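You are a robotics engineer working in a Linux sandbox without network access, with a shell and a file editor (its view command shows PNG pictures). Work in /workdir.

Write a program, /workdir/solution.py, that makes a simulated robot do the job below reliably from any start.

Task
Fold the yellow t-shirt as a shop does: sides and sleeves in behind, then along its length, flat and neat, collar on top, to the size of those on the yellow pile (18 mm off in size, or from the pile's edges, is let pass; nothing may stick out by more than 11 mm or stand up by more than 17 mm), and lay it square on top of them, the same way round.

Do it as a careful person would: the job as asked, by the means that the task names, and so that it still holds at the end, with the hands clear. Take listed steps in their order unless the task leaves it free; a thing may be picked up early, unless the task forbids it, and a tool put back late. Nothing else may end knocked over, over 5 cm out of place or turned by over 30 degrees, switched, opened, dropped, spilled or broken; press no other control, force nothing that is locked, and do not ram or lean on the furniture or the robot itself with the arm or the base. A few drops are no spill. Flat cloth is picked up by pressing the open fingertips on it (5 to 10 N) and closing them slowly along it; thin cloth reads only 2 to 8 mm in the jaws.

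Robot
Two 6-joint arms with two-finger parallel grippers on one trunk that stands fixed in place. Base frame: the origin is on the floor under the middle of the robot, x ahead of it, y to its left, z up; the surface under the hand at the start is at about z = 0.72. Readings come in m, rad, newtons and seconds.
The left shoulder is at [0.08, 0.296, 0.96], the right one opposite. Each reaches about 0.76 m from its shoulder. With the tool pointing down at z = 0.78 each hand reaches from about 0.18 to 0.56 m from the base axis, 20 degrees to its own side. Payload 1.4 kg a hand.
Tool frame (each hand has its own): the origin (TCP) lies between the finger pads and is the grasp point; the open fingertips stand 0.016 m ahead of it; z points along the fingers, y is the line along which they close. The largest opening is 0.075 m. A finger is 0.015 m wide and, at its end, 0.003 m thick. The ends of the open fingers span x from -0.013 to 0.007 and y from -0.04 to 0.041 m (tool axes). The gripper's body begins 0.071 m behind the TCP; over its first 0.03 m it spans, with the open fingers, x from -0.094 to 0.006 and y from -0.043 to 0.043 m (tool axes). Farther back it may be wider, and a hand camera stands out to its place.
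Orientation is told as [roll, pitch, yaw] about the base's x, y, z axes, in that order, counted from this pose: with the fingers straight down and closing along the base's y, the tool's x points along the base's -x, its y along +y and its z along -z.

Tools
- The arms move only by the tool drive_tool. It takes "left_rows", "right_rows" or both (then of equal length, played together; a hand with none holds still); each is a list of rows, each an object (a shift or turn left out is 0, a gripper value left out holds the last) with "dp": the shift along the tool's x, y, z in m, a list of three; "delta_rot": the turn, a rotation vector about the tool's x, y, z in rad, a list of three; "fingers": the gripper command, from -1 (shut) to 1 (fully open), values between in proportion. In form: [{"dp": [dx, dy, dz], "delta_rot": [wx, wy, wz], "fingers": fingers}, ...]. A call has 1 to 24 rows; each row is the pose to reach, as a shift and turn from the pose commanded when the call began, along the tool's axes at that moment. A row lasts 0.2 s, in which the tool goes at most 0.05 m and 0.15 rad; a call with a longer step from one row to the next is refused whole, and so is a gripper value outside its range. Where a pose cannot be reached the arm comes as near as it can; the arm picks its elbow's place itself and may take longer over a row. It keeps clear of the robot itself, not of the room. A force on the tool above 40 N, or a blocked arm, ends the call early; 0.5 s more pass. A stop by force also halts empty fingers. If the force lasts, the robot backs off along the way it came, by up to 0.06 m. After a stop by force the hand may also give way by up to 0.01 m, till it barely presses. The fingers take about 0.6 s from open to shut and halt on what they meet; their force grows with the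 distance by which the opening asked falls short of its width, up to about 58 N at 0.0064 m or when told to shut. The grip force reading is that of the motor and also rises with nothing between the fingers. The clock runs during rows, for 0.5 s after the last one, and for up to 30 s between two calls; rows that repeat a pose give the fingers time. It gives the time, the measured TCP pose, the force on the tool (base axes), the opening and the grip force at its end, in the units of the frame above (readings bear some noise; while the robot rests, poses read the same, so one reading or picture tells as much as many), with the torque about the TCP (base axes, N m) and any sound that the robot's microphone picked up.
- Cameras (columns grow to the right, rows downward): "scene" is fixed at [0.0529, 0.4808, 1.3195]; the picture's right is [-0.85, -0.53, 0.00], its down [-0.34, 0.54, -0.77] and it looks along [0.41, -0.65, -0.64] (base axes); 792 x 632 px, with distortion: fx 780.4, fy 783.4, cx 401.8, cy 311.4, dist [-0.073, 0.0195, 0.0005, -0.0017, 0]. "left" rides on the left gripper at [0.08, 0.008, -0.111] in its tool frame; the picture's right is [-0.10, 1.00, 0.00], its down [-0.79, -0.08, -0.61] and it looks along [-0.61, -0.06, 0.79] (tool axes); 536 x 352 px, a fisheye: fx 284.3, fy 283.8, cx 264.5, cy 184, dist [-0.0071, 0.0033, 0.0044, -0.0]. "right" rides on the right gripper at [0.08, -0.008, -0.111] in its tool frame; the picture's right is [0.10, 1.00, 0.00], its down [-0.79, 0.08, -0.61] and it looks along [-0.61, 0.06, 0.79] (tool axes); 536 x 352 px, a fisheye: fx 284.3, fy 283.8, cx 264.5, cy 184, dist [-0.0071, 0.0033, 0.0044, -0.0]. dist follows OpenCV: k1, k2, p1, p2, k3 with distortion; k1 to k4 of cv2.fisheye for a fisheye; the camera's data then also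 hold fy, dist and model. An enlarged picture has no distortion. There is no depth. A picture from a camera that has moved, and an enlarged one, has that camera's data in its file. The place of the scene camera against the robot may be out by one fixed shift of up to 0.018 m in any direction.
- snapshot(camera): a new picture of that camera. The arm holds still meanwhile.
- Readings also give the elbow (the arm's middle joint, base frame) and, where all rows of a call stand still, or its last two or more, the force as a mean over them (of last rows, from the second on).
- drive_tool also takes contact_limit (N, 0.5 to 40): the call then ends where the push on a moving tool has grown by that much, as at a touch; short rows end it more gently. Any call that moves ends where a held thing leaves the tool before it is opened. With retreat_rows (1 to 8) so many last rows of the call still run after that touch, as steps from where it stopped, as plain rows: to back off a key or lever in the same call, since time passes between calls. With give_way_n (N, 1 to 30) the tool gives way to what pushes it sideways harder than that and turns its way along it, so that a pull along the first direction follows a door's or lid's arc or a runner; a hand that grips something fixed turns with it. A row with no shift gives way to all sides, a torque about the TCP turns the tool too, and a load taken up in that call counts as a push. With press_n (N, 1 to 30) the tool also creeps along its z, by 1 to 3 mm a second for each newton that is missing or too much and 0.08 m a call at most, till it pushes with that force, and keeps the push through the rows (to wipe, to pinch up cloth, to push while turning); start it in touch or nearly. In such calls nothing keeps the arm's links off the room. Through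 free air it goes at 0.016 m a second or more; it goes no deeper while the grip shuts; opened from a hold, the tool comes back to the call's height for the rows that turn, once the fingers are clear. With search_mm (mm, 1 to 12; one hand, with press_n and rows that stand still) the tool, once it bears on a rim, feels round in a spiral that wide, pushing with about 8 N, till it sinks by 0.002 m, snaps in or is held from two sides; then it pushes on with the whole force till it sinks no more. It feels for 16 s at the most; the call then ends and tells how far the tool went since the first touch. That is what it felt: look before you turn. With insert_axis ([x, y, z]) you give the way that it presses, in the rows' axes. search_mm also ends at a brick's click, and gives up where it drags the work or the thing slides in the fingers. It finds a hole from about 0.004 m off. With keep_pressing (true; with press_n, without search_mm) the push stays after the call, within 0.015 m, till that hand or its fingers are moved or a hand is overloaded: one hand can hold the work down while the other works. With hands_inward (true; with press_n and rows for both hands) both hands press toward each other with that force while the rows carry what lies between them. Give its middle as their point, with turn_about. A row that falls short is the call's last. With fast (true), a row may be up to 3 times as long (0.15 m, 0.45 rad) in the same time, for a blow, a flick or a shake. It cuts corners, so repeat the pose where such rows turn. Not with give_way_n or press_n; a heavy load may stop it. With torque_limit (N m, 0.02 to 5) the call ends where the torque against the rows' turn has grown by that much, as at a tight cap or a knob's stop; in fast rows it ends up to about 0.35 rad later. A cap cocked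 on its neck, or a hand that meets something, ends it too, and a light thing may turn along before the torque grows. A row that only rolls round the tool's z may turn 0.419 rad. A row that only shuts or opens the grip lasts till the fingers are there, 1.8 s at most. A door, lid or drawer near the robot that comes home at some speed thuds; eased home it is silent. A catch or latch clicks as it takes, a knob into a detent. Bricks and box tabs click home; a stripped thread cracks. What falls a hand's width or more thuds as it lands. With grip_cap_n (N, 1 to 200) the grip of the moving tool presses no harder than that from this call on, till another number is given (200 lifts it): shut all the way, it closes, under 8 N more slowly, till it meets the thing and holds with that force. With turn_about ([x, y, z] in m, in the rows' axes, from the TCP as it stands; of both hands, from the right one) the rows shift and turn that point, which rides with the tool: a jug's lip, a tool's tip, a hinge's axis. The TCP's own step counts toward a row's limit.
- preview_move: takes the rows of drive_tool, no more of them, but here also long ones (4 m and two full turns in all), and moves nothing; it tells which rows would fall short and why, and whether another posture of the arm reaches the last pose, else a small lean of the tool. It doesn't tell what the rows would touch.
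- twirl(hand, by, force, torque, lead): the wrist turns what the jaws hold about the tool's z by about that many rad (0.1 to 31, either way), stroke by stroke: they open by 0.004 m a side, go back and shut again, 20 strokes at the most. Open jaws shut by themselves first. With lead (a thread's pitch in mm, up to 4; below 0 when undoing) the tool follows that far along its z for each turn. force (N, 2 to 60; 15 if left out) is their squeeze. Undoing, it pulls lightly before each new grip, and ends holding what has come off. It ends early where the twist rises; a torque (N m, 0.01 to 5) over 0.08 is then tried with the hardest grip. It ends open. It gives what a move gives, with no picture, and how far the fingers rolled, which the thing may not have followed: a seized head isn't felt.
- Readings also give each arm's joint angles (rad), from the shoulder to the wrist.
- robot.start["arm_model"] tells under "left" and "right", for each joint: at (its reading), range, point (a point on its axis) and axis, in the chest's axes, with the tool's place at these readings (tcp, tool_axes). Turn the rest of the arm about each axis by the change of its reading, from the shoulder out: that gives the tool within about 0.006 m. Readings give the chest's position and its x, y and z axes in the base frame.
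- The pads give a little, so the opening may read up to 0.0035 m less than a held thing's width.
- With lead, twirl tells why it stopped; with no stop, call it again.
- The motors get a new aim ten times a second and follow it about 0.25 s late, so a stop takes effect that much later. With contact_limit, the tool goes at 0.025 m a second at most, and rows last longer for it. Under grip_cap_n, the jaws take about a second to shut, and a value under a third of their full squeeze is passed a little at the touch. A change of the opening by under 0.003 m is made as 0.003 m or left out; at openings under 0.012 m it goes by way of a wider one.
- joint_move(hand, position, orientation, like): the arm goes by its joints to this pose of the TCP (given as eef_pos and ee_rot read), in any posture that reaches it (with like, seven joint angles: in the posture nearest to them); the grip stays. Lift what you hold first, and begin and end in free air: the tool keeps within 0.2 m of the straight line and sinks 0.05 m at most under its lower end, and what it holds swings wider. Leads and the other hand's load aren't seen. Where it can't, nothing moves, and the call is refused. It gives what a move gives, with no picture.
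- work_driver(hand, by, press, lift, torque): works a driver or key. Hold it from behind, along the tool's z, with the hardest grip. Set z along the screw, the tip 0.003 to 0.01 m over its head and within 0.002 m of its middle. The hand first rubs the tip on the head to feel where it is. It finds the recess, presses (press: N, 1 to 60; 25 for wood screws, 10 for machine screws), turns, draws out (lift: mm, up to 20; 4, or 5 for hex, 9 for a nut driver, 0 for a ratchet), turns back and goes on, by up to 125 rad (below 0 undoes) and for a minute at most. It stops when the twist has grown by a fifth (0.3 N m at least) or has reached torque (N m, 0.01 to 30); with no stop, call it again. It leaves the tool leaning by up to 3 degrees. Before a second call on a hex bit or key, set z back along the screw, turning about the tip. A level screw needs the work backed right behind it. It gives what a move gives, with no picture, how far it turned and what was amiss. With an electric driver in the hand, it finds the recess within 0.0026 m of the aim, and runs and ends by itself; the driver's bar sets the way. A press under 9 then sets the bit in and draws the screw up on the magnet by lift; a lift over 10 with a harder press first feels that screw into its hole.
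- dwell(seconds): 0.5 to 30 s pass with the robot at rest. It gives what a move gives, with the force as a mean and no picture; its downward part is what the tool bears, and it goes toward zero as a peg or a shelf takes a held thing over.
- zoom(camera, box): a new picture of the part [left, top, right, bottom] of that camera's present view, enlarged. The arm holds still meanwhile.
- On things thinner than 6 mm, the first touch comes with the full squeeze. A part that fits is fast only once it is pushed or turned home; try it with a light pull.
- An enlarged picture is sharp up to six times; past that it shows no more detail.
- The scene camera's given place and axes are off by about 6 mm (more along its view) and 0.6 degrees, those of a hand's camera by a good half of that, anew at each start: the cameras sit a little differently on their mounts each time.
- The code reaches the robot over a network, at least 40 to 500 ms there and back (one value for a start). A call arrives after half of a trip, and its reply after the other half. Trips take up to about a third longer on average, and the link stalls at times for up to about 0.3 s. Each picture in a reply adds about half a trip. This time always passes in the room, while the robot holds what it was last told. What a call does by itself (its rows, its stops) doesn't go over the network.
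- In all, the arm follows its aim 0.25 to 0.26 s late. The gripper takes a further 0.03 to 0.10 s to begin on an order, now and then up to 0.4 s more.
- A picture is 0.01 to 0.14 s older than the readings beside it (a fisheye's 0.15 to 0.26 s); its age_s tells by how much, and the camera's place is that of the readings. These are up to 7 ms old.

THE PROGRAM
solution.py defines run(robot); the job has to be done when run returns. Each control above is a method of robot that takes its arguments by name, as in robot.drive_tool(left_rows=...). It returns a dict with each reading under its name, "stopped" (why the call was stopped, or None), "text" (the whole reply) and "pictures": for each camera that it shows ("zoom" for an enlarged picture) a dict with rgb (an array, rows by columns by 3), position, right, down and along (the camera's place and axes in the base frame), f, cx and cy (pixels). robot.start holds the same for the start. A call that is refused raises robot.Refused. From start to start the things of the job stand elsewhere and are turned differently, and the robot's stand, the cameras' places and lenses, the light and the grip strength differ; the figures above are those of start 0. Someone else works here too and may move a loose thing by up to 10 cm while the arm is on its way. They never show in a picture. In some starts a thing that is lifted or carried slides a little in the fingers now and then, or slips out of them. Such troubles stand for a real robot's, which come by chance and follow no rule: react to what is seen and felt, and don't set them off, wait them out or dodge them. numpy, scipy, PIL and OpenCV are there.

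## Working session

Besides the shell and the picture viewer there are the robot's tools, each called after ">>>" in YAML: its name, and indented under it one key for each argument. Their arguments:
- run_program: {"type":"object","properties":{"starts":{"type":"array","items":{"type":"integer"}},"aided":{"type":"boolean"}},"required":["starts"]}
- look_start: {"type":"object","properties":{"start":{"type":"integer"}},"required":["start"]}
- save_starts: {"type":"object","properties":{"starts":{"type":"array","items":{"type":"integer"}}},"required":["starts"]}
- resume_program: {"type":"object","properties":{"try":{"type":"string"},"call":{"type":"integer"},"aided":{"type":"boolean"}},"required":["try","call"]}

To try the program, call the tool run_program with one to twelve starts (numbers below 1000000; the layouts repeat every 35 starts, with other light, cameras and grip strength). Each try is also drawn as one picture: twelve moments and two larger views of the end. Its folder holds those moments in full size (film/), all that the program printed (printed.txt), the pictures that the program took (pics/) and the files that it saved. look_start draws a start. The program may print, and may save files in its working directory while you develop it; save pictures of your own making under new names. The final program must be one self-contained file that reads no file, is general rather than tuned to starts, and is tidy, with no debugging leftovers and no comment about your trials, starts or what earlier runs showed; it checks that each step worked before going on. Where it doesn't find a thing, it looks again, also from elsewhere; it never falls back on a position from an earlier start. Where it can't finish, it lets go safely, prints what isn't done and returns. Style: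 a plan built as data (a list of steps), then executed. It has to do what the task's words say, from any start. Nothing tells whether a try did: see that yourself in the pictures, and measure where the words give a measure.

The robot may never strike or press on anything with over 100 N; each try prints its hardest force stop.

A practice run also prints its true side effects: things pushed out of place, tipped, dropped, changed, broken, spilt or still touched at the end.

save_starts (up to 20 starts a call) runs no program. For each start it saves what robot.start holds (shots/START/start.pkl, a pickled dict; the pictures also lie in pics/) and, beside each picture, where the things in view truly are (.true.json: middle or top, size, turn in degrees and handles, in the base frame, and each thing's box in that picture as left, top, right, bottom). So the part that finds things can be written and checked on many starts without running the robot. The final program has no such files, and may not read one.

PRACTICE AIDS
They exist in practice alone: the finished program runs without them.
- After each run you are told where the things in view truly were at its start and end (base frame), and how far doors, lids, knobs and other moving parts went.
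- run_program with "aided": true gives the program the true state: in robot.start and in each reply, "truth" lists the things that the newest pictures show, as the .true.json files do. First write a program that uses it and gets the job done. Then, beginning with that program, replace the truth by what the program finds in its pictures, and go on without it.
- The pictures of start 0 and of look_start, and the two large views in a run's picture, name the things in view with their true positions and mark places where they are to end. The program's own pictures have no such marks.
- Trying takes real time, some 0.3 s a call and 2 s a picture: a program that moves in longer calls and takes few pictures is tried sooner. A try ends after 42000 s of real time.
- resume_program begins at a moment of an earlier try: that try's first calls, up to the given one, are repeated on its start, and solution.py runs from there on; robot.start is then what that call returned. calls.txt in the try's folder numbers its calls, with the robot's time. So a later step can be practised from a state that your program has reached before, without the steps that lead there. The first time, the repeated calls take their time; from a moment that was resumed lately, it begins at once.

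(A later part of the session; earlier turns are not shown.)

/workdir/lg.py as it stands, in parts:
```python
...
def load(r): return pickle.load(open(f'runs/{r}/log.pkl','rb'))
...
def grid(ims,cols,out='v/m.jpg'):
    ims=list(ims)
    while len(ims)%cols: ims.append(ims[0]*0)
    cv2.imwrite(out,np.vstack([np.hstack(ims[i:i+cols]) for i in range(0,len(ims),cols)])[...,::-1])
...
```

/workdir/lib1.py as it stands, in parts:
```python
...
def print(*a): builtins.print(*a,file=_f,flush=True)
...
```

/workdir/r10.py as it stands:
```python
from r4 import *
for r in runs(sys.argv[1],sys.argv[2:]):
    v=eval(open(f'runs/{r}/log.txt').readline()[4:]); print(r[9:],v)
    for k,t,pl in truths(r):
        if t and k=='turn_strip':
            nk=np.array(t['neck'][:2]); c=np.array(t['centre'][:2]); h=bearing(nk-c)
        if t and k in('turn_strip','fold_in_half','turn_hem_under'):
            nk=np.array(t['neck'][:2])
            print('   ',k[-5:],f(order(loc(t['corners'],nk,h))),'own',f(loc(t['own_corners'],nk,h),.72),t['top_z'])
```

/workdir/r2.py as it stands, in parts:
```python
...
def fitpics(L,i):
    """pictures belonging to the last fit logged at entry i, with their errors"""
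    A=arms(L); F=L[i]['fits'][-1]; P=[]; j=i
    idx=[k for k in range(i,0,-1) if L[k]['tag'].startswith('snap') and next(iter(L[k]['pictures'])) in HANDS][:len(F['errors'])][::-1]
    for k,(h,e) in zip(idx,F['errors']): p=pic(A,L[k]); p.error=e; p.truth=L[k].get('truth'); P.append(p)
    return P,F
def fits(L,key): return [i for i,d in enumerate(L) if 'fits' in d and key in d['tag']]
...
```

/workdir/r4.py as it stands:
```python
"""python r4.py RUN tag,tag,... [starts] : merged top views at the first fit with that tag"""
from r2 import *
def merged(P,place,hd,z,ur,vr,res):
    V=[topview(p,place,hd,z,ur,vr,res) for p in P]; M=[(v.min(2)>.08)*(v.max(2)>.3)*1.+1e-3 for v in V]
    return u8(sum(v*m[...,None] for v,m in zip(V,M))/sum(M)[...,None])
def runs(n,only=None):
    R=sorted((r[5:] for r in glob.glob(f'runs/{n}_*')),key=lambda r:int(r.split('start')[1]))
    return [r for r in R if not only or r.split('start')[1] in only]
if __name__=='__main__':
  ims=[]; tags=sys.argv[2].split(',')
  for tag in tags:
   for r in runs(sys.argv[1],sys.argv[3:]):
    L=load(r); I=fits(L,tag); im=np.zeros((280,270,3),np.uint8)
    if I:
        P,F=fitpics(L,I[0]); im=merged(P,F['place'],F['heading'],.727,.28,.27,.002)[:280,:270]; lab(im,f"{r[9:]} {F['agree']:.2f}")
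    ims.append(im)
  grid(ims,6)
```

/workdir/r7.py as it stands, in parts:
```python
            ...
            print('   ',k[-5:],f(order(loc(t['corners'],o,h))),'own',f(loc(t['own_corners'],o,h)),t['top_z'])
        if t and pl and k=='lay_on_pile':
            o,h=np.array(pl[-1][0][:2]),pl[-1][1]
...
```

```bash
cd /workdir && cat src/a_geom.py src/b_vision.py
```

```text
"""Fold the yellow t-shirt as a shop does and lay it on the yellow pile.

The shirt is turned on the table till both hands reach its left side, pinched there, lifted and laid
down in a zigzag, which folds both sides in behind. The strip is turned back, pinched across its
middle and laid on the pile, which is drawn within reach for that and pushed back afterwards.
"""
from collections import namedtuple

import cv2
import numpy as np
from scipy.interpolate import PchipInterpolator, RBFInterpolator
from scipy.spatial.transform import Rotation

HANDS = ("left", "right")
TABLE = 0.72                          # height of the table top
TOOL_DOWN = np.diag([-1.0, 1.0, -1.0])
FINGERTIP = 0.016                     # how far the fingertips stand ahead of the TCP
WIDE = 0.075                          # the largest opening


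class Trouble(Exception):
    """A step did not work."""


# ---------------------------------------------------------------- geometry
# A pose is (x, y, z, yaw, tilt, lean) of the fingertips, in m and degrees. The fingers close across
# the yaw; tilt swings them forward along it, lean to its right. The camera rides behind them.

def unit(degrees):
    return np.array([np.cos(np.radians(degrees)), np.sin(np.radians(degrees))])


def bearing(vector):
    return np.degrees(np.arctan2(vector[1], vector[0]))


def skew(v):
    return np.array([[0, -v[2], v[1]], [v[2], 0, -v[0]], [-v[1], v[0], 0]])


def turned(rotvec):
    return cv2.Rodrigues(np.asarray(rotvec, float))[0]


def rotvec(matrix):
    return cv2.Rodrigues(matrix)[0].ravel()


def squared_up(axes):
    u, _, vt = np.linalg.svd(np.array(axes, float).T)
    return u @ vt


def tool_axes(yaw, tilt, lean):
    yaw, tilt, lean = np.radians([yaw, tilt, lean])
    return turned([0, 0, yaw]) @ turned([-lean, 0, 0]) @ turned([0, -tilt, 0]) @ TOOL_DOWN


def eased(count):
    """Fractions of a way, one for each row, slow at both ends."""
    t = np.arange(1, count + 1) / count
    return t - 0.8 * np.sin(2 * np.pi * t) / (2 * np.pi)


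def curve(waypoints, count):
    """Rows along a smooth curve through waypoints that begin with x, y, z."""
    waypoints = np.array(waypoints, float)
    way = np.r_[0, np.cumsum(np.linalg.norm(np.diff(waypoints[:, :3], axis=0), axis=1) + 1e-4)]
    return PchipInterpolator(way / way[-1], waypoints)(eased(count))


# ---------------------------------------------------------------- arms
# An arm's error is what its readings leave out: six joint offsets (rad) and a shift (m).

ERROR_SPREAD = np.r_[np.radians([0.8, 0.5, 0.6, 2.0, 1.8, 2.2]), 0.003, 0.003, 0.005]
PLAY = np.r_[np.radians([0.1, 0.1, 0.15, 0.7, 0.5, 0.4]), 0.0015, 0.0015, 0.002]
JOINTS = [0, 1, 3, 4, 5, 6]           # the seventh listed joint is fixed


class Arm:
    """One arm's kinematics, its latest readings and its estimated error."""

    def __init__(self, hand, start):
        model, chest = start["arm_model"][hand], np.array(start["chest position"])
        axes = np.array(model["axis"])[JOINTS]
        self.hand = hand
        self.zero = np.array(model["at"])[JOINTS]
        self.points = np.array(model["point"])[JOINTS] + chest
        self.axes = axes / np.linalg.norm(axes, axis=1, keepdims=True)
        self.zero_axes = squared_up(model["tool_axes"])
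        self.zero_tip = np.array(model["tcp"]) + chest + self.zero_axes[:, 2] * FINGERTIP
        self.limits = np.array(model["range"])[JOINTS] + [0.07, -0.07]
        self.limits[2, 0] = 0.72      # a nearly straight elbow misreads forces
        self.usual_error = np.zeros(9)
        self.error = np.zeros(9)
        self.read(start)
        self.pose = np.r_[self.tip(), np.degrees(start[hand + "_ee_rot"][2]), 0, 0]

    def read(self, reply):
        self.tcp = np.array(reply[self.hand + "_eef_pos"])
        self.rotation = Rotation.from_euler("xyz", reply[self.hand + "_ee_rot"]).as_matrix() @ TOOL_DOWN
        self.joints = np.array(reply[self.hand + "_joint angles"])[JOINTS]
        self.opening = reply[self.hand + "_opening"]

    def forward(self, joints):
        """Fingertip, tool axes, and how a turn of each joint shifts and turns the fingertip."""
        rotation, shift, points, axes = np.eye(3), np.zeros(3), np.zeros((6, 3)), np.zeros((6, 3))
        for i in range(6):
            points[i], axes[i] = rotation @ self.points[i] + shift, rotation @ self.axes[i]
            rotation = rotation @ turned(self.axes[i] * (joints[i] - self.zero[i]))
            shift = points[i] - rotation @ self.points[i]
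        tip = rotation @ self.zero_tip + shift
        return tip, rotation @ self.zero_axes, np.vstack([np.cross(axes, tip - points).T, axes.T])

    def error_effect(self, joints, point=None):
        """The matrix that takes an error to the shift and turn of the fingertip, or of a point on the hand."""
        tip, _, effect = self.forward(joints)
        if point is not None:
            effect[:3] -= skew(point - tip) @ effect[3:]
        return np.hstack([effect, np.eye(6, 3)])

    def slip(self, joints):
        """The shift and turn from the fingertips as read to the true ones. Heights are taken as read."""
        return self.error_effect(joints) @ self.error * [1, 1, 0, 1, 1, 1]

    def tip(self):
        return self.tcp + self.rotation[:, 2] * FINGERTIP + self.slip(self.joints)[:3]

    def inverse(self, tip, rotation, joints):
        """Joints that put the fingertips there, with the nearest orientation that the arm can take."""
        weight = np.r_[1, 1, 1, 0.02, 0.02, 0.02]
        for _ in range(30):
            now, axes, effect = self.forward(joints)
            miss, effect, free = weight * np.r_[tip - now, rotvec(rotation @ axes.T)], weight[:, None] * effect, np.ones(6, bool)
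            for _ in range(3):
                step = np.linalg.solve((effect * free).T @ (effect * free) + 2e-5 * np.eye(6), (effect * free).T @ miss)
                stuck = free & np.where(step < 0, joints <= self.limits[:, 0], joints >= self.limits[:, 1])
                if not stuck.any():
                    break
                free &= ~stuck
            size = np.abs(step).max()
            joints = np.clip(joints + step * min(1, 0.3 / max(size, 1e-9)), *self.limits.T)
            if size < 2e-3:
                break
        return joints

    def tilt_needed(self, place, yaw):
        """The least tilt with which the fingertips reach a place on the table, both at one height."""
        for tilt in range(0, 42, 3):
            axes = tool_axes(yaw, tilt, 0)
            reached = self.forward(self.inverse(np.r_[place, TABLE + 0.04], axes, self.zero))[1]
            if np.linalg.norm(rotvec(axes @ reached.T)) < 0.015:
                break
        return tilt

    def aims(self, poses):
        """The TCP places and tool axes to command so that the fingertips truly take these poses."""
        aims, joints = [], self.joints
        for pose in poses:
            slip = self.slip(joints)
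            tip = pose[:3] - slip[:3]
            joints = self.inverse(tip, turned(-slip[3:]) @ tool_axes(*pose[3:]), joints)
            axes = self.forward(joints)[1]
            aims.append((tip - axes[:, 2] * FINGERTIP, axes))
        return aims


# ---------------------------------------------------------------- seeing

BADGE_RADIUS = 0.030
SLACK = 0.007                         # how far cloth usually lies from its ideal outline


class Picture:
    """A hand camera's picture with the table's colour as white, and the arm's posture at the time."""

    def __init__(self, data, arm):
        image = cv2.GaussianBlur(data["rgb"].astype(np.float32), (0, 0), 0.8) + 3
        few = image[::4, ::4].reshape(-1, 3)
        palest = few.min(1)
        self.image = image / np.median(few[palest >= np.percentile(palest, 90)], 0)
        self.focal, self.middle = np.array([data["f"], data["fy"]]), np.array([data["cx"], data["cy"]])
        self.lens = np.r_[np.array(data["dist"])[3::-1], 1]
        self.axes, self.place = squared_up([data["right"], data["down"], data["along"]]), np.array(data["position"])
        self.arm, self.effect = arm, arm.error_effect(arm.joints, self.place)
        self.error = arm.usual_error

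    def camera(self):
        slip = self.effect @ self.error
        return self.place + slip[:3], turned(slip[3:]) @ self.axes

    def pixels(self, points):
        place, axes = self.camera()
        seen = (points - place) @ axes
        aside = np.hypot(seen[..., 0], seen[..., 1]) + 1e-9
        angle = np.arctan2(aside, seen[..., 2])
        return self.middle + self.focal * seen[..., :2] * (angle * np.polyval(self.lens, angle ** 2) / aside)[..., None]

    def rays(self, pixels):
        """Directions in the camera's axes."""
        flat = (pixels - self.middle) / self.focal
        angle = radius = np.linalg.norm(flat, axis=1) + 1e-9
        for _ in range(3):
            angle = radius / np.polyval(self.lens, angle ** 2)
        return np.c_[flat * (np.sin(angle) / radius)[:, None], np.cos(angle)]

    def colours(self, pixels):
        """At a grid of pixels: yellowness, whether it is yellow cloth, whether it is white."""
        colour = cv2.remap(self.image, pixels.astype(np.float32), None, cv2.INTER_LINEAR)
        red, green, blue = np.moveaxis(colour, -1, 0)
        tint = green - blue
        cloth = (tint > 0.42 * green) & (green > 0.2) & (red < 1.45 * green)
        return tint, cloth, (np.abs(tint) < 0.22 * green) & (green > 0.36)

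    def edges(self, points, normals, reach):
        """Where cloth gives way to white along each normal: found or not, the pixel, and metres per pixel."""
        count, steps = 41, np.linspace(-reach, reach, 41)
        pixels = self.pixels(points[:, None] + normals[:, None] * steps[:, None])
        tint, cloth, white = self.colours(pixels)
        pitch = np.linalg.norm(pixels[:, -1] - pixels[:, 0], axis=1) / (count - 1) + 1e-3
        wide = np.clip(np.round(3 / pitch), 1, 9).astype(int)
        narrow, line = np.maximum(wide // 3, 1), np.arange(len(points))

        def at(values, offset):
            return values[line[:, None], np.clip(np.arange(count) + offset[:, None], 0, count - 1)]

        fall = (at(tint, -narrow) - at(tint, narrow)) * (1 - 0.3 * np.abs(steps) / reach)
        fall *= at(cloth, -wide) & (at(tint, wide) < 0.3 * at(tint, -wide)) & at(white, 2 * wide)
        best = fall.argmax(1)
        found = (fall[line, best] > 0.02) & (best > 0) & (best < count - 1)
        return found, pixels[line, best], (steps[1] - steps[0]) / pitch


class Shape:
    """A thing's outline, with its white badge if that shows, as edge points in its own axes.

    u runs toward the collar and v to the left of that. corners: rows of u, v, z, clockwise. top: the height
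    of the upper face. rough: how far the edges' height may be out. Cloth warps as its anchors shift.
    """

    def __init__(self, corners, top, rough, badge=None, anchors=(), keep=None, tall=False):
        self.corners, self.top, self.rough, self.badge, self.tall = np.array(corners, float), top, rough, badge, tall
        self.anchors = np.array(anchors, float).reshape(-1, 2)
        self.blend = RBFInterpolator(self.anchors, np.eye(len(anchors))) if anchors else lambda points: np.zeros((len(points), 0))
        edge = []
        for a, b in zip(self.corners, np.roll(self.corners, -1, 0)):
            length = np.linalg.norm(b[:2] - a[:2])
            if length > 0.015:
                normal = np.array([a[1] - b[1], b[0] - a[0], 0]) / length
                edge += [(a + (b - a) * k / length, normal, False) for k in np.linspace(0.006, length - 0.006, int(length / 0.012))]
        if badge:
            edge += [(np.r_[badge + BADGE_RADIUS * unit(angle), top], np.r_[-unit(angle), 0], True) for angle in range(0, 360, 18)]
        edge = [e for e in edge if keep is None or keep(e[0])]
        self.points, self.normals, self.on_badge = (np.array(column) for column in zip(*edge))
        self.shares = self.blend(self.points[:, :2])
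        self.give = (self.shares[:, :, None] * self.normals[:, None, :2]).reshape(len(edge), self.anchors.size)

    def stencil(self, heading, cell):
        """A top view for matching: positive on cloth, negative on the badge and just outside."""
        half = int((np.linalg.norm(self.corners[:, :2], axis=1).max() + 0.03) / cell)
        axes = np.array([unit(heading), unit(heading + 90)]) / cell
        inside = np.zeros((2 * half + 1, 2 * half + 1), np.float32)
        cv2.fillPoly(inside, [np.int32(np.round(self.corners[:, :2] @ axes + half))], 1)
        stencil = 2 * inside - cv2.dilate(inside, np.ones((9, 9)))
        if self.badge:
            cv2.circle(stencil, tuple(int(k) for k in np.round(self.badge @ axes + half)), int(BADGE_RADIUS / cell), -2, -1)
        return stencil


class Thing:
    """Where a shape lies: its origin, its heading in degrees, and the shifts of its anchors."""

    def __init__(self, shape, place, heading, warp=None):
        self.shape, self.place, self.heading = shape, np.array(place, float), float(heading)
        self.warp = 0 * shape.anchors if warp is None else warp
        self.edge_count, self.agreement = 0, 0.0

    def at(self, u, v):
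        u, v = (u, v) + self.shape.blend([[u, v]])[0] @ self.warp
        return self.place + u * unit(self.heading) + v * unit(self.heading + 90)

    def outline(self):
        axes = turned([0, 0, np.radians(self.heading)]).T
        points = self.shape.points + self.shape.shares @ self.warp @ np.eye(2, 3)
        return points @ axes + np.r_[self.place, 0], self.shape.normals @ axes


def search(pictures, shape, area, headings):
    """The best match of a shape, its origin within an area (x from, x to, y from, y to), in a top view."""
    cell = 0.006
    stencils = [shape.stencil(heading, cell) for heading in headings]
    margin = len(stencils[0]) // 2 * cell
    x, y = np.meshgrid(np.arange(area[0] - margin, area[1] + margin + cell, cell), np.arange(area[2] - margin, area[3] + margin + cell, cell))
    votes = np.zeros(x.shape, np.float32)
    for picture in pictures:
        _, cloth, white = picture.colours(picture.pixels(np.dstack([x, y, np.full(x.shape, shape.top)])))
        votes += cloth.astype(np.float32) - white
    matches = [cv2.minMaxLoc(cv2.matchTemplate(np.clip(votes, -1, 1), stencil, cv2.TM_CCORR)) for stencil in stencils]
    best = int(np.argmax([match[1] for match in matches]))
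    return Thing(shape, np.array([area[0], area[2]]) + cell * np.array(matches[best][3]), headings[best])


def fit(pictures, guess, doubt=0.05, arm_doubt=PLAY, reaches=(0.045, 0.03, 0.018, 0.01, 0.008)):
    """Move a thing's outline onto the edges in the pictures, and refine the arms' errors with it.

    The unknowns are the thing's place, heading and warp, an error for each arm and some play for each picture.
    """
    shape, size = guess.shape, 3 + guess.warp.size
    spread = np.r_[doubt, doubt, doubt * 4, np.full(guess.warp.size, SLACK), np.tile(arm_doubt, 2), np.tile(PLAY, len(pictures))]
    slots = [(size + 9 * HANDS.index(p.arm.hand) + np.arange(9), size + 18 + 9 * i + np.arange(9)) for i, p in enumerate(pictures)]
    unknown = np.zeros(len(spread))

    def apply():
        for picture, (shared, own) in zip(pictures, slots):
            picture.error = picture.arm.usual_error + unknown[shared] + unknown[own]
        return Thing(shape, guess.place + unknown[:2], guess.heading + np.degrees(unknown[2]), guess.warp + unknown[3:size].reshape(-1, 2))

    def slant(picture, points, normals):
        """How far each edge seems to move inward when it rises by one unit."""
        back = picture.camera()[0] - points
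        return (back * normals).sum(1) / back[:, 2]

    def in_sight(picture, points, normals):
        """Grazing views tell nothing, and a tall thing's near sides show its lower layers, not its outline."""
        slants = slant(picture, points, normals)
        steep = np.linalg.norm(picture.camera()[0] - points, axis=1) < 3 * (picture.camera()[0][2] - points[:, 2])
        return steep & (np.abs(slants) * shape.rough < 0.006) & (shape.on_badge | ~((slants > 0.02) & shape.tall))

    thing = apply()
    for reach in reaches:
        points, normals = thing.outline()
        marks = []
        for picture in pictures:
            found, pixels, grain = picture.edges(points, normals, reach)
            found &= in_sight(picture, points, normals)
            noise = np.sqrt(grain ** 2 + (shape.rough * slant(picture, points, normals)) ** 2 + 0.002 ** 2)
            marks.append((found, picture.rays(pixels[found]), noise[found]))
        for _ in range(2):
            normal_matrix, pull, thing_count = np.diag(spread ** -2.0), unknown * spread ** -2.0, 0
            for picture, (shared, own), (found, rays, noise) in zip(pictures, slots, marks):
                place, axes = picture.camera()
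                point, normal, way = points[found], normals[found], rays @ axes.T
                way *= ((point[:, 2] - place[2]) / way[:, 2])[:, None]
                miss = ((place + way - point) * normal).sum(1)
                slide = np.c_[normal[:, :2], -(normal * way).sum(1) / way[:, 2]]
                slope = np.zeros((len(miss), len(unknown)))
                slope[:, :2], slope[:, 3:size] = -normal[:, :2], -shape.give[found]
                slope[:, 2] = -np.cross(place + way - np.r_[thing.place, 0], normal)[:, 2]
                slope[:, shared] = slope[:, own] = np.c_[slide, np.cross(way, slide)] @ picture.effect
                weight = 1 / noise ** 2 / (1 + (miss / np.maximum(1.5 * noise, reach / 4)) ** 2)
                normal_matrix += (slope.T * weight) @ slope
                pull += (slope.T * weight) @ miss
                thing_count += int((np.abs(miss) < 2 * noise).sum())
            unknown -= np.linalg.solve(normal_matrix, pull)
            thing = apply()
            points, normals = thing.outline()
    wrong = 0
    for picture in pictures:
        _, cloth, white = picture.colours(picture.pixels(points[:, None] + normals[:, None] * np.array([[-0.012], [0.012]])))
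        wrong += int(((white[:, 0] | cloth[:, 1]) & in_sight(picture, points, normals) & ~shape.on_badge).sum())
    thing.edge_count, thing.agreement = thing_count, thing_count / max(thing_count + wrong, 1)
    return thing
```

```bash
cd /workdir && python r10.py 023 3 4 5 7 13 26; grep -n "CUFF" old/src021/*.py | head; sed -n '/^def turn_hem_under/,/^def packet_is_folded/p' old/src021/e_job.py; python r4.py 023 hem_is_under,packet_is_folded
```

```text
3 {'CUFFING': True, 'SIDE_PINCHES': [(0.208, 0.105), (-0.2185, 0.097)], 'CARRY_GRIP': (0.05, 8, 35, 0.03)}
    strip (-476  -89) ( -11 -111) ( -12  109) (-469  101) own (-470   33   2) (-471  -19   1) (-100   13   1) ( -88  -29   5) 0.742
    under (-308  -91) ( -13 -111) ( -11  110) (-313  107) own (-194   76   6) (-198  -51   1) (-100   16   1) ( -90  -28   5) 0.759
    _half (-208 -117) ( -10  -99) ( -29  126) (-178  160) own ( -12   78   7) (  -8  -44   1) (-163 -122   1) (-173  131   3) 0.772
4 {'CUFFING': True, 'SIDE_PINCHES': [(0.208, 0.105), (-0.2185, 0.097)], 'CARRY_GRIP': (0.05, 8, 48, 0.03)}
    strip (-477  -76) ( -12 -112) ( -14  108) (-471   93) own (-471   27   2) (-465    1   1) ( -97   18   1) ( -87  -44   6) 0.744
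    under (-321  -79) ( -16 -112) (  -8  110) (-316  107) own (-185   51   2) (-183  -33   4) ( -94   25   1) ( -88  -39   6) 0.751
    _half (-195  -90) (  -2  -99) (  -5  108) (-197  140) own (   7   41  10) (  14  -45   5) (-173  -82  16) (-168  100  12) 0.767
5 {'CUFFING': True, 'SIDE_PINCHES': [(0.208, 0.105), (-0.2185, 0.097)], 'CARRY_GRIP': (0.05, 8, 20, 0.03)}
    strip (-467  -96) (   0  -93) ( -17   99) (-475   82) own (-476   15   2) (-469   -5   2) ( -89   60   1) ( -88  -50   5) 0.741
    under (-314  -86) (   0  -92) ( -16   99) (-319   90) own (-189   41   3) (-186  -46   5) ( -87   63   1) ( -88  -49   5) 0.753
    _half (-185 -104) (   0 -105) (   1  135) (-186  164) own (  20   85  10) (  21  -54   6) (-174 -108   2) (-177   71  11) 0.769
7 {'CUFFING': True, 'SIDE_PINCHES': [(0.208, 0.105), (-0.2185, 0.097)], 'CARRY_GRIP': (0.05, 8, 35, 0.04)}
    strip (-479  -85) ( -13 -113) (  -9  100) (-468   98) own (-472   31   2) (-470   -9   1) ( -81   38   1) ( -87  -33   5) 0.744
    under (-318  -78) ( -20 -112) (  -2  101) (-306  114) own (-174   61   7) (-183  -65   4) ( -80   44   1) ( -91  -26   4) 0.755
    _half (-181 -127) (  -6  -95) (   4  137) (-179  152) own (  21   83   8) (   7  -78   5) (-169 -121   1) (-159  100  17) 0.772
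13 {'CUFFING': True, 'SIDE_PINCHES': [(0.208, 0.105), (-0.2185, 0.097)], 'CARRY_GRIP': (0.05, 8, 48, 0.04)}
    strip (-476 -102) (  -9 -103) ( -11   99) (-469   87) own (-473   27   2) (-475  -24   1) ( -90   53   1) ( -92  -39  12) 0.742
    under (-312  -77) ( -13 -101) (  -7  100) (-307  112) own (-181   85   5) (-186  -29   5) ( -85   60   1) ( -92  -36  11) 0.759
    _half (-187 -135) (  -5  -92) (  -1  142) (-213  110) own (  11  110   6) (   8  -26   7) (-183 -103  14) (-177  115   3) 0.773
26 {'CUFFING': True, 'SIDE_PINCHES': [(0.208, 0.105), (-0.2185, 0.097)], 'CARRY_GRIP': (0.05, 8, 20, 0.04)}
    strip (-473  -95) (  -4  -97) ( -13  102) (-472   87) own (-474   15   2) (-469   -7   2) ( -93   56   1) ( -88  -39   5) 0.742
    under (-303  -80) (  -4  -92) (  -7  103) (-312   93) own (-186   71   1) (-181  -14   1) ( -91   63   1) ( -90  -35   5) 0.751
old/src021/c_shapes.py:9:CUFF = 0.097                                      # how much of the hem's end is turned under first
old/src021/c_shapes.py:22:CUFF_SIDE = [(HEM + CUFF, HALF - 0.002)] + STRIP_SIDE[1:]
old/src021/c_shapes.py:23:CUFFED = Shape(both_sides(CUFF_SIDE + COLLAR, TABLE + 0.011), TABLE + 0.014, 0.004, (BADGE, 0), both_sides(CUFF_SIDE) + [(BADGE, 0)])
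old/src021/e_job.py:18:FOLD_HEIGHT, CUFFING = 0.14, True
old/src021/e_job.py:206:    if not CUFFING:
old/src021/e_job.py:211:        return (point - job.shirt.at(HEM, 0)) @ unit(heading) - CUFF
old/src021/e_job.py:213:    top = (0.06, CUFF, 30)
old/src021/e_job.py:215:    job.shirt = Thing(CUFFED, end - (HEM + CUFF + 0.02) * unit(heading), heading)
old/src021/e_job.py:219:    if CUFFING:
old/src021/e_job.py:226:    if CUFFING:
def turn_hem_under(job):
    """Lift the strip near its hem till that hangs, and lay it down backward."""
    if not CUFFING:
        return

    def where():
        point, heading = job.axis()
        return (point - job.shirt.at(HEM, 0)) @ unit(heading) - CUFF

    top = (0.06, CUFF, 30)
    end, heading = job.fold_over(where, [[(0, 0.013, 0), (0.025, 0.06, 12), top], [top, (0.045, 0.065, 30), (0.005, 0.025, 26), (-0.008, 0.016, 24)]], [6, 7])
    job.shirt = Thing(CUFFED, end - (HEM + CUFF + 0.02) * unit(heading), heading)


def hem_is_under(job):
    if CUFFING:
        job.find_shirt()


def fold_in_half(job):
    """Lift the strip by its middle, and lay it down backward with the hem's half below."""
    h = FOLD_HEIGHT
    if CUFFING:
        end, top = max(-0.275, 0.25 - job.shirt.at(FOLD_AT, 0)[0]), (-0.11, h, 15)
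        ways = [[(0, 0.013, 0), (-0.03, 0.075, 5), top], [top, (-0.19, 0.10, 16), (end + 0.02, 0.035, 12), (end, 0.018, 9)]]
    else:
        trail, end = np.interp(h, [0.11, 0.13, 0.15, 0.17, 0.19], [0.155, 0.135, 0.113, 0.088, 0.06]), 0.255 - job.shirt.place[0] - FOLD_AT
        ahead = end + 0.22 + trail
        top, over = (ahead, h, 25), (ahead - trail - np.sqrt(0.215 ** 2 - h ** 2) + 0.02, h, 20)
        ways = [[(0, 0.013, 0), (0.35 * ahead, 0.08, 10), top], [top, over], [over, (end + 0.025, 0.06, 14), (end, 0.018, 11)]]
    end, heading = job.fold_over(lambda: BADGE - FOLD_AT, ways, [8, 10, 8])
    job.shirt = Thing(PACKET, end + 0.1 * unit(heading), heading)


def packet_is_folded(job):
```

View /workdir/v/m.jpg

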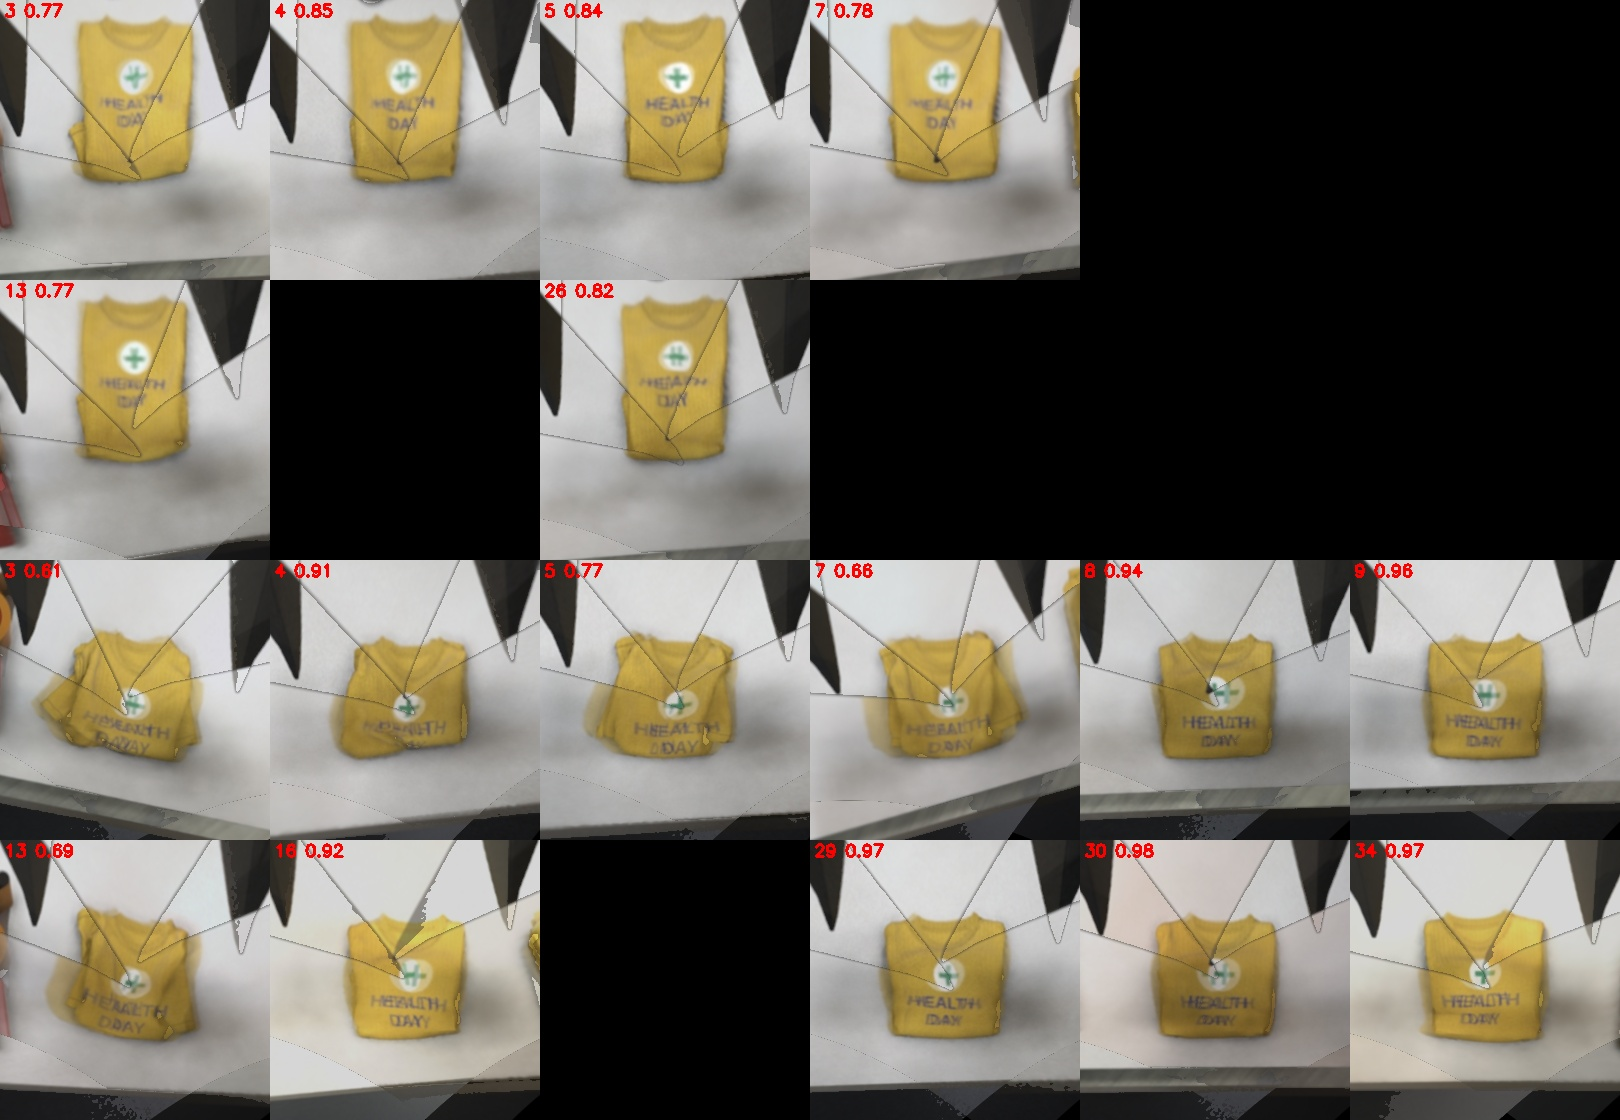

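```bash
cd /workdir && sed -e "s/k=='lay_on_pile'/k=='fold_onto_pile'/" r7.py > r7old.py && python r7old.py 019 | cut -c1-230; ls old old/*; ls runs
```

```text
3 {'LAY': [(0.19, 0.27, 45), (0.18, 0.195, 42), (0.1, 0.125, 35), (0.0, 0.06, 28)], '_SPAN': 0.12, 'FORCE': 12, 'ENING': 0.05} jaws [] []
    strip (-215  -79) ( 241  -92) ( 233   91) (-229   66) own (-221   -9) (-210  -35) ( 138   33) ( 160  -62) 0.752
    laid  ( -89  -76) ( 126  -95) (  93  143) (-118   92) own ( 105   84   7) ( 124  -10   7) (  87   33   5) (  90    7  19) ( 124   34  -4) 0.814 0.29 pile [12, 18] 5
4 {'LAY': [(0.25, 0.26, 45), (0.235, 0.185, 42), (0.13, 0.085, 33), (0.02, 0.04, 27)], '_SPAN': 0.12, 'FORCE': 12, 'ENING': 0.05} jaws [] []
    strip (-219  -74) ( 240  -92) ( 233   92) (-228   80) own (-226   26) (-219    3) ( 139   52) ( 150  -73) 0.751
    laid  ( -70  -69) ( 152 -104) ( 144  126) ( -77   99) own ( 138   72  -4) ( 151  -37 -16) ( 118   27   3) ( 113  -23  14) ( 152    7 -20) 0.815 0.28 pile [28, 33] -16
5 {'LAY': [(0.145, 0.29, 45), (0.14, 0.235, 42), (0.01, 0.125, 33), (-0.06, 0.055, 26)], '_SPAN': 0.12, 'FORCE': 12, 'ENING': 0.05} jaws [] []
    strip (-222  -98) ( 251  -74) ( 233   93) (-228   80) own (-232    3) (-231  -11) ( 128   76) ( 151  -66) 0.745
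    laid  (-109  -68) ( 120 -105) ( 117  116) ( -96   89) own ( 127   66   8) ( 127  -40   0) (  64   43   6) (  97  -22  12) ( 128  -25   4) 0.819 0.27 pile [4, 10] -17
7 {'LAY': [(0.19, 0.27, 45), (0.18, 0.195, 42), (0.1, 0.125, 35), (0.0, 0.06, 28)], '_SPAN': 0.16, 'FORCE': 12, 'ENING': 0.05} jaws [] []
    strip (-221  -93) ( 245  -83) ( 234   92) (-229   92) own (-232   19) (-228  -15) ( 132   54) ( 149  -73) 0.744
    laid  (-112  -79) ( 112 -123) ( 104  128) ( -93   87) own ( 122   53  12) ( 117  -42   9) (  90    5   9) ( 112   21   8) ( 129  -23   7) 0.819 0.3 pile [8, 13] -5
8 {'LAY': [(0.25, 0.26, 45), (0.235, 0.185, 42), (0.13, 0.085, 33), (0.02, 0.04, 27)], '_SPAN': 0.16, 'FORCE': 20, 'ENING': 0.06} jaws [] []
    strip (-226  -97) ( 263  -54) ( 230   99) (-231   75) own (-231    8) (-230  -25) ( 122   38) ( 152  -57) 0.744
    laid  (   0  -94) ( 203 -122) ( 193  123) (   1   81) own ( 204   55 -55) ( 206  -72 -54) ( 167   -8 -43) ( 174   -5 -47) ( 210  -17 -60) 0.814 0.27 pile [47, 31] -14
9 {'LAY': [(0.25, 0.26, 45), (0.235, 0.185, 42), (0.13, 0.085, 33), (0.02, 0.04, 27)], '_SPAN': 0.12, 'FORCE': 20, 'ENING': 0.06} jaws [] ['a move was stopped: stopped in row 1 (right hand): t', 'the pile is not back in its place'
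    strip (-229  -95) ( 241  -91) ( 229   97) (-231   87) own (-235   20) (-229   -7) ( 138   65) ( 147  -48) 0.744
    laid  (  -2  -86) ( 187 -135) ( 194   97) (  -2   72) own ( 168   66 -60) ( 171  -43 -59) ( 159   19 -48) ( 160  -41 -26) ( 205  -22 -60) 0.819 0.26 pile [37, 24] 20
13 {'LAY': [(0.25, 0.26, 45), (0.235, 0.185, 42), (0.13, 0.085, 33), (0.02, 0.04, 27)], '_SPAN': 0.16, 'FORCE': 12, 'ENING': 0.05} jaws [] []
    strip (-226 -107) ( 245  -82) ( 228   99) (-232   81) own (-233    7) (-232  -19) ( 132   54) ( 153  -64) 0.74
    laid  (  -9 -100) ( 216 -120) ( 205   94) (   6   82) own ( 202   29 -51) ( 199  -39 -39) ( 173   18 -16) ( 178  -52  -7) ( 208  -38 -49) 0.812 0.25 pile [67, 60] -9
16 {'LAY': [(0.145, 0.29, 45), (0.14, 0.235, 42), (0.01, 0.125, 33), (-0.06, 0.055, 26)], '_SPAN': 0.12, 'FORCE': 20, 'ENING': 0.06} jaws [] ['a move was stopped: stopped in row 13 (right hand): ']
    strip (-223  -70) ( 244  -52) ( 220   90) (-243   87) own (-231   11) (-179   -5) ( 122   65) ( 138  -12) 0.759
    laid  (-117  -80) ( 112 -104) ( 117  107) ( -97   98) own (  68  -32   4) (  66  -25   9) (  79   16  14) (  56  -28  18) ( 155    8 -10) 0.829 0.29 pile [4, 10] -9
26 {'LAY': [(0.145, 0.29, 45), (0.14, 0.235, 42), (0.01, 0.125, 33), (-0.06, 0.055, 26)], '_SPAN': 0.16, 'FORCE': 12, 'ENING': 0.05} jaws [] []
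    strip (-220 -109) ( 264  -55) ( 227  101) (-230   68) own (-226   -5) (-232  -30) ( 119   64) ( 156  -46) 0.744
    laid  ( -98  -84) ( 120 -120) ( 107  126) ( -99   84) own ( 122   57   8) ( 131  -99 -15) (  88   25   7) ( 100    4  12) ( 129   -8   1) 0.818 0.29 pile [8, 13] 9
29 {'LAY': [(0.145, 0.29, 45), (0.14, 0.235, 42), (0.01, 0.125, 33), (-0.06, 0.055, 26)], '_SPAN': 0.16, 'FORCE': 20, 'ENING': 0.06} jaws [] []
    strip (-207  -51) ( 252  -55) ( 225   98) (-228  106) own (-225   36) (-172    3) ( 142   47) ( 141  -60) 0.756
    laid  (-116  -96) ( 104 -121) ( 117  110) (-110   98) own (  73   19   2) (  72  -74   1) (  79  -29   8) (  63  -26  22) ( 149   12  -7) 0.83 0.33 pile [7, 13] 5
30 {'LAY': [(0.19, 0.27, 45), (0.18, 0.195, 42), (0.1, 0.125, 35), (0.0, 0.06, 28)], '_SPAN': 0.12, 'FORCE': 20, 'ENING': 0.06} jaws [] ['a move was stopped: stopped in row 1 (right hand): t']
    strip (-225  -80) ( 240  -94) ( 233   92) (-230   77) own (-230   11) (-222   -3) ( 127   38) ( 149  -66) 0.752
    laid  (-119  -63) ( 109 -114) ( 118  103) (-111   84) own (  89   69   4) (  90  -27   6) (  51   41   5) (  73  -37  16) ( 126   -9  -5) 0.827 0.28 pile [5, 10] -6
34 {'LAY': [(0.19, 0.27, 45), (0.18, 0.195, 42), (0.1, 0.125, 35), (0.0, 0.06, 28)], '_SPAN': 0.16, 'FORCE': 20, 'ENING': 0.06} jaws [] []
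    strip (-232  -69) ( 231 -109) ( 236   92) (-227   96) own (-230   26) (-221    2) ( 152   42) ( 146  -61) 0.744
    laid  (-104  -77) ( 111 -122) ( 119  120) (-102  103) own ( 124   67  10) ( 113  -21  10) ( 101    0   7) (  89   12  14) ( 130   20  -2) 0.813 0.31 pile [19, 26] -18
old:
src014
src017
src019
src021

old/src014:
a_geom.py
b_vision.py
c_shapes.py
d_move.py
e_job.py
x_extra.py
z_dev.py

old/src017:
a_geom.py
b_vision.py
c_shapes.py
d_move.py
e_job.py
x_extra.py
x_ghost.py
z_dev.py

old/src019:
a_geom.py
b_vision.py
c_shapes.py
d_move.py
e_job.py
x_extra.py
x_ghost.py
z_dev.py

old/src021:
a_geom.py
b_vision.py
c_shapes.py
d_move.py
e_job.py
x_extra.py
x_ghost.py
z_dev.py
002_start1
004_start0
005_start11
006_start19
006_start23
006_start5
008_start110
008_start145
008_start180
008_start40
008_start5
008_start75
009_start5
010_start0
010_start1
010_start13
010_start16
010_start19
010_start26
010_start3
010_start30
010_start34
010_start4
010_start7
010_start8
011_start11
011_start17
011_start20
011_start27
011_start28
012_start5
013_start0
013_start1
013_start13
013_start16
013_start19
013_start26
013_start3
013_start30
013_start34
013_start4
013_start7
013_start8
014_start215
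014_start35
014_start38
014_start42
014_start43
014_start44
014_start48
014_start51
014_start57
014_start61
014_start64
014_start65
015_start16
015_start3
015_start30
016_start13
016_start7
017_start0
017_start1
017_start13
017_start16
017_start26
017_start3
017_start30
017_start4
017_start44
017_start5
017_start7
017_start8
018_start16
018_start26
018_start4
018_start5
018_start9
019_start13
019_start16
019_start26
019_start29
019_start3
019_start30
019_start34
019_start4
019_start5
019_start7
019_start8
019_start9
020_start29
020_start3
020_start30
020_start4
020_start5
020_start9
021_start13
021_start16
021_start26
021_start29
021_start3
021_start30
021_start34
021_start4
021_start5
021_start7
021_start8
021_start9
022_start13
022_start16
022_start3
022_start5
023_start13
023_start16
023_start26
023_start29
023_start3
023_start30
023_start34
023_start4
023_start5
023_start7
023_start8
023_start9
```

View /workdir/v/m.jpg

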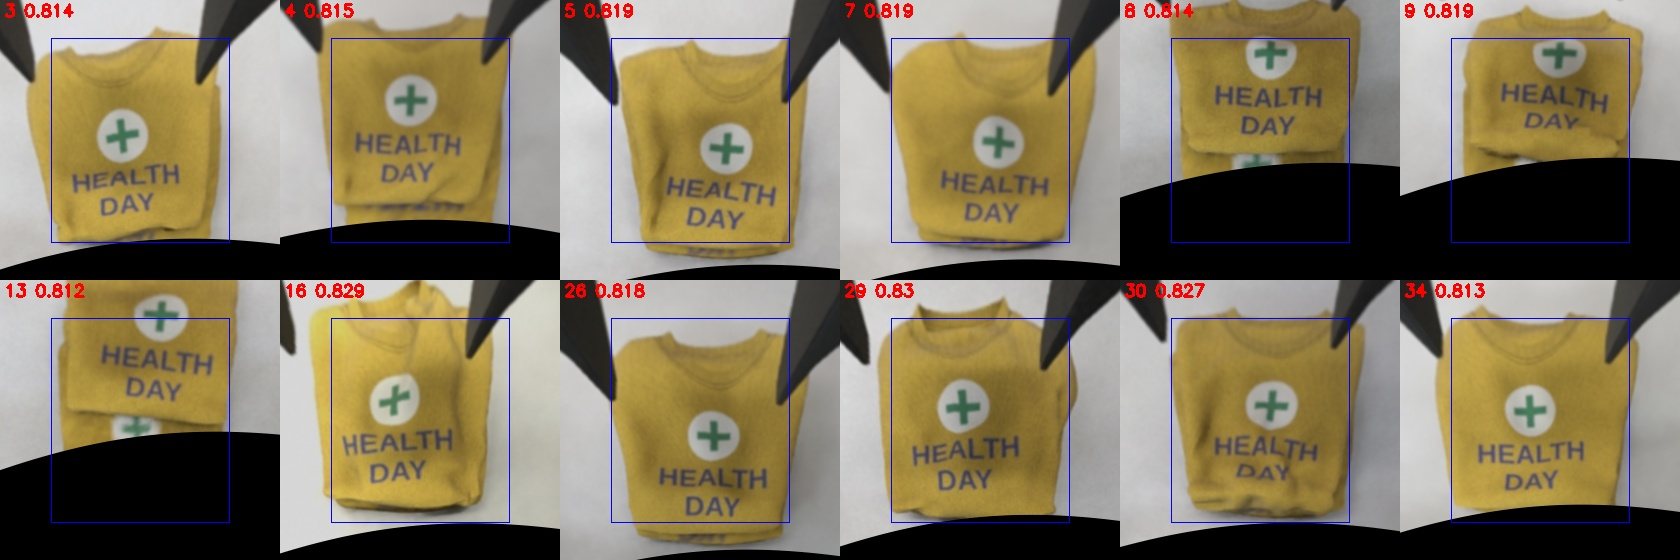

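```bash
cd /workdir && ls runs/023_start29/film; python - <<'EOF'
from r4 import *
ims=[]
for s in (29,8):
    r=f'023_start{s}'; L=load(r)
    I=fits(L,'shirt_is_on_pile'); P,F=fitpics(L,I[0])
    ims.append(cv2.resize(L[I[0]]['pictures']['right']['rgb'][:230,100:440],(748,506),interpolation=cv2.INTER_CUBIC))
    d=[d for d in L if d.get('mark')=='lay_on_pile'][0]; im=d['pictures']['scene']['rgb']
    t=next(x for x in d['truth'] if 'neck' in x); b=t['box'] if 'box' in t else None; print(b)
    cx,cy=(b[0]+b[2])/2,(b[1]+b[3])/2
    ims.append(cv2.warpAffine(im,np.array([[3,0,374-3*cx],[0,3,253-3*cy]]),(748,506),flags=cv2.INTER_CUBIC))
grid(ims,2)
EOF
```

```text
00_0s.png
01_17s.png
02_28s.png
03_46s.png
04_63s.png
05_75s.png
06_82s.png
07_108s.png
08_123s.png
09_136s.png
10_147s.png
11_157s.png
NoneTraceback (most recent call last):
  File "<stdin>", line 9, in <module>
TypeError: 'NoneType' object is not subscriptable
```

View /workdir/v/m.jpg

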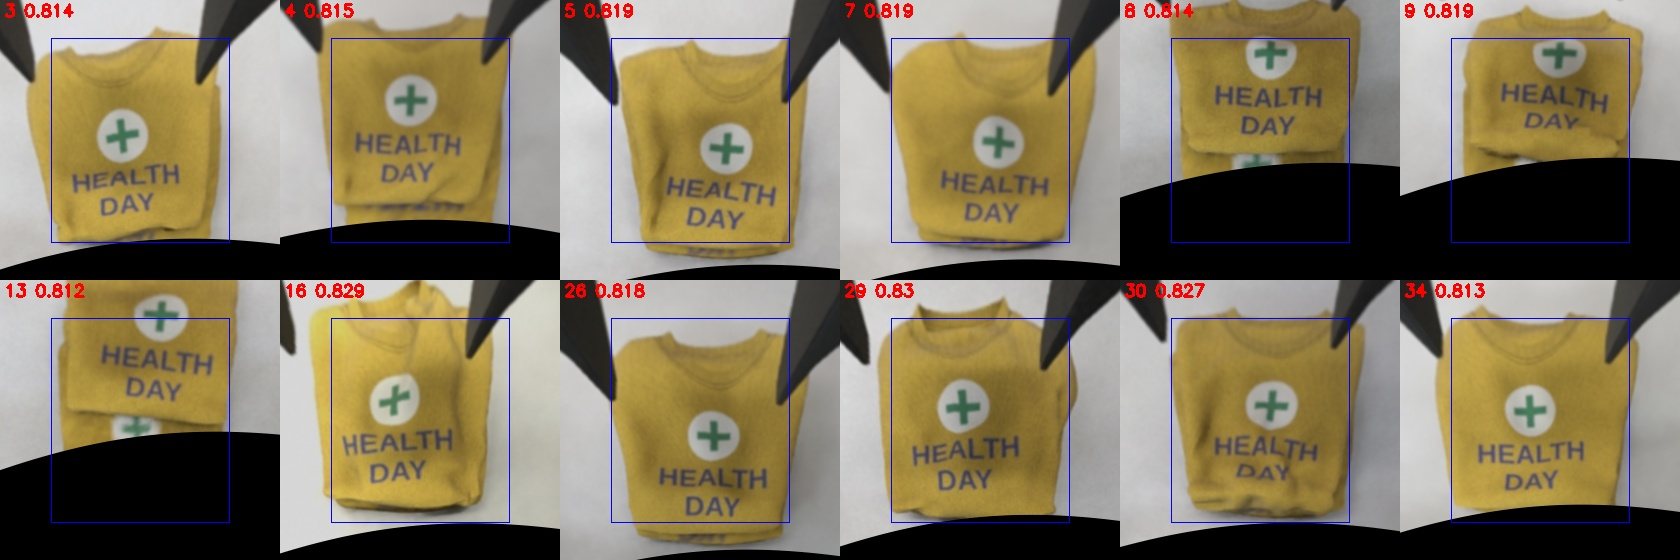

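```bash
cd /workdir && cat > r11.py <<'EOF'
"""python r11.py RUN mark scale cols starts : scene crops round the shirt at a mark"""
from r4 import *
def proj(p,X):
    A=np.array([p['right'],p['down'],p['along']]); c=A@(np.array(X)-np.array(p['position'])); return p['cx']+p['f']*c[0]/c[2], p['cy']+p['f']*c[1]/c[2], c[2]
ims=[]; W=int(sys.argv[3]); H=W*3//4
for r in runs(sys.argv[1],sys.argv[5:]):
    L=load(r)
    for m in sys.argv[2].split(','):
        D=[d for d in L if d.get('mark')==m]
        if not D: continue
        d=D[-1]; p=d['pictures']['scene']; t=next((x for x in d['truth'] if 'neck' in x),None)
        if not t: continue
        cx,cy,z=proj(p,t['centre']); s=W/(.40*p['f']/z)
        ims.append(lab(cv2.warpAffine(p['rgb'],np.array([[s,0,W/2-s*cx],[0,s,H/2-s*cy]]),(W,H),flags=cv2.INTER_CUBIC),f"{r[9:]} {t['top_z']}"))
grid(ims,int(sys.argv[4]))
EOF
python r11.py 023 fold_in_half,lay_on_pile 480 4 8 9 29 30
```

```text
(no output)
```

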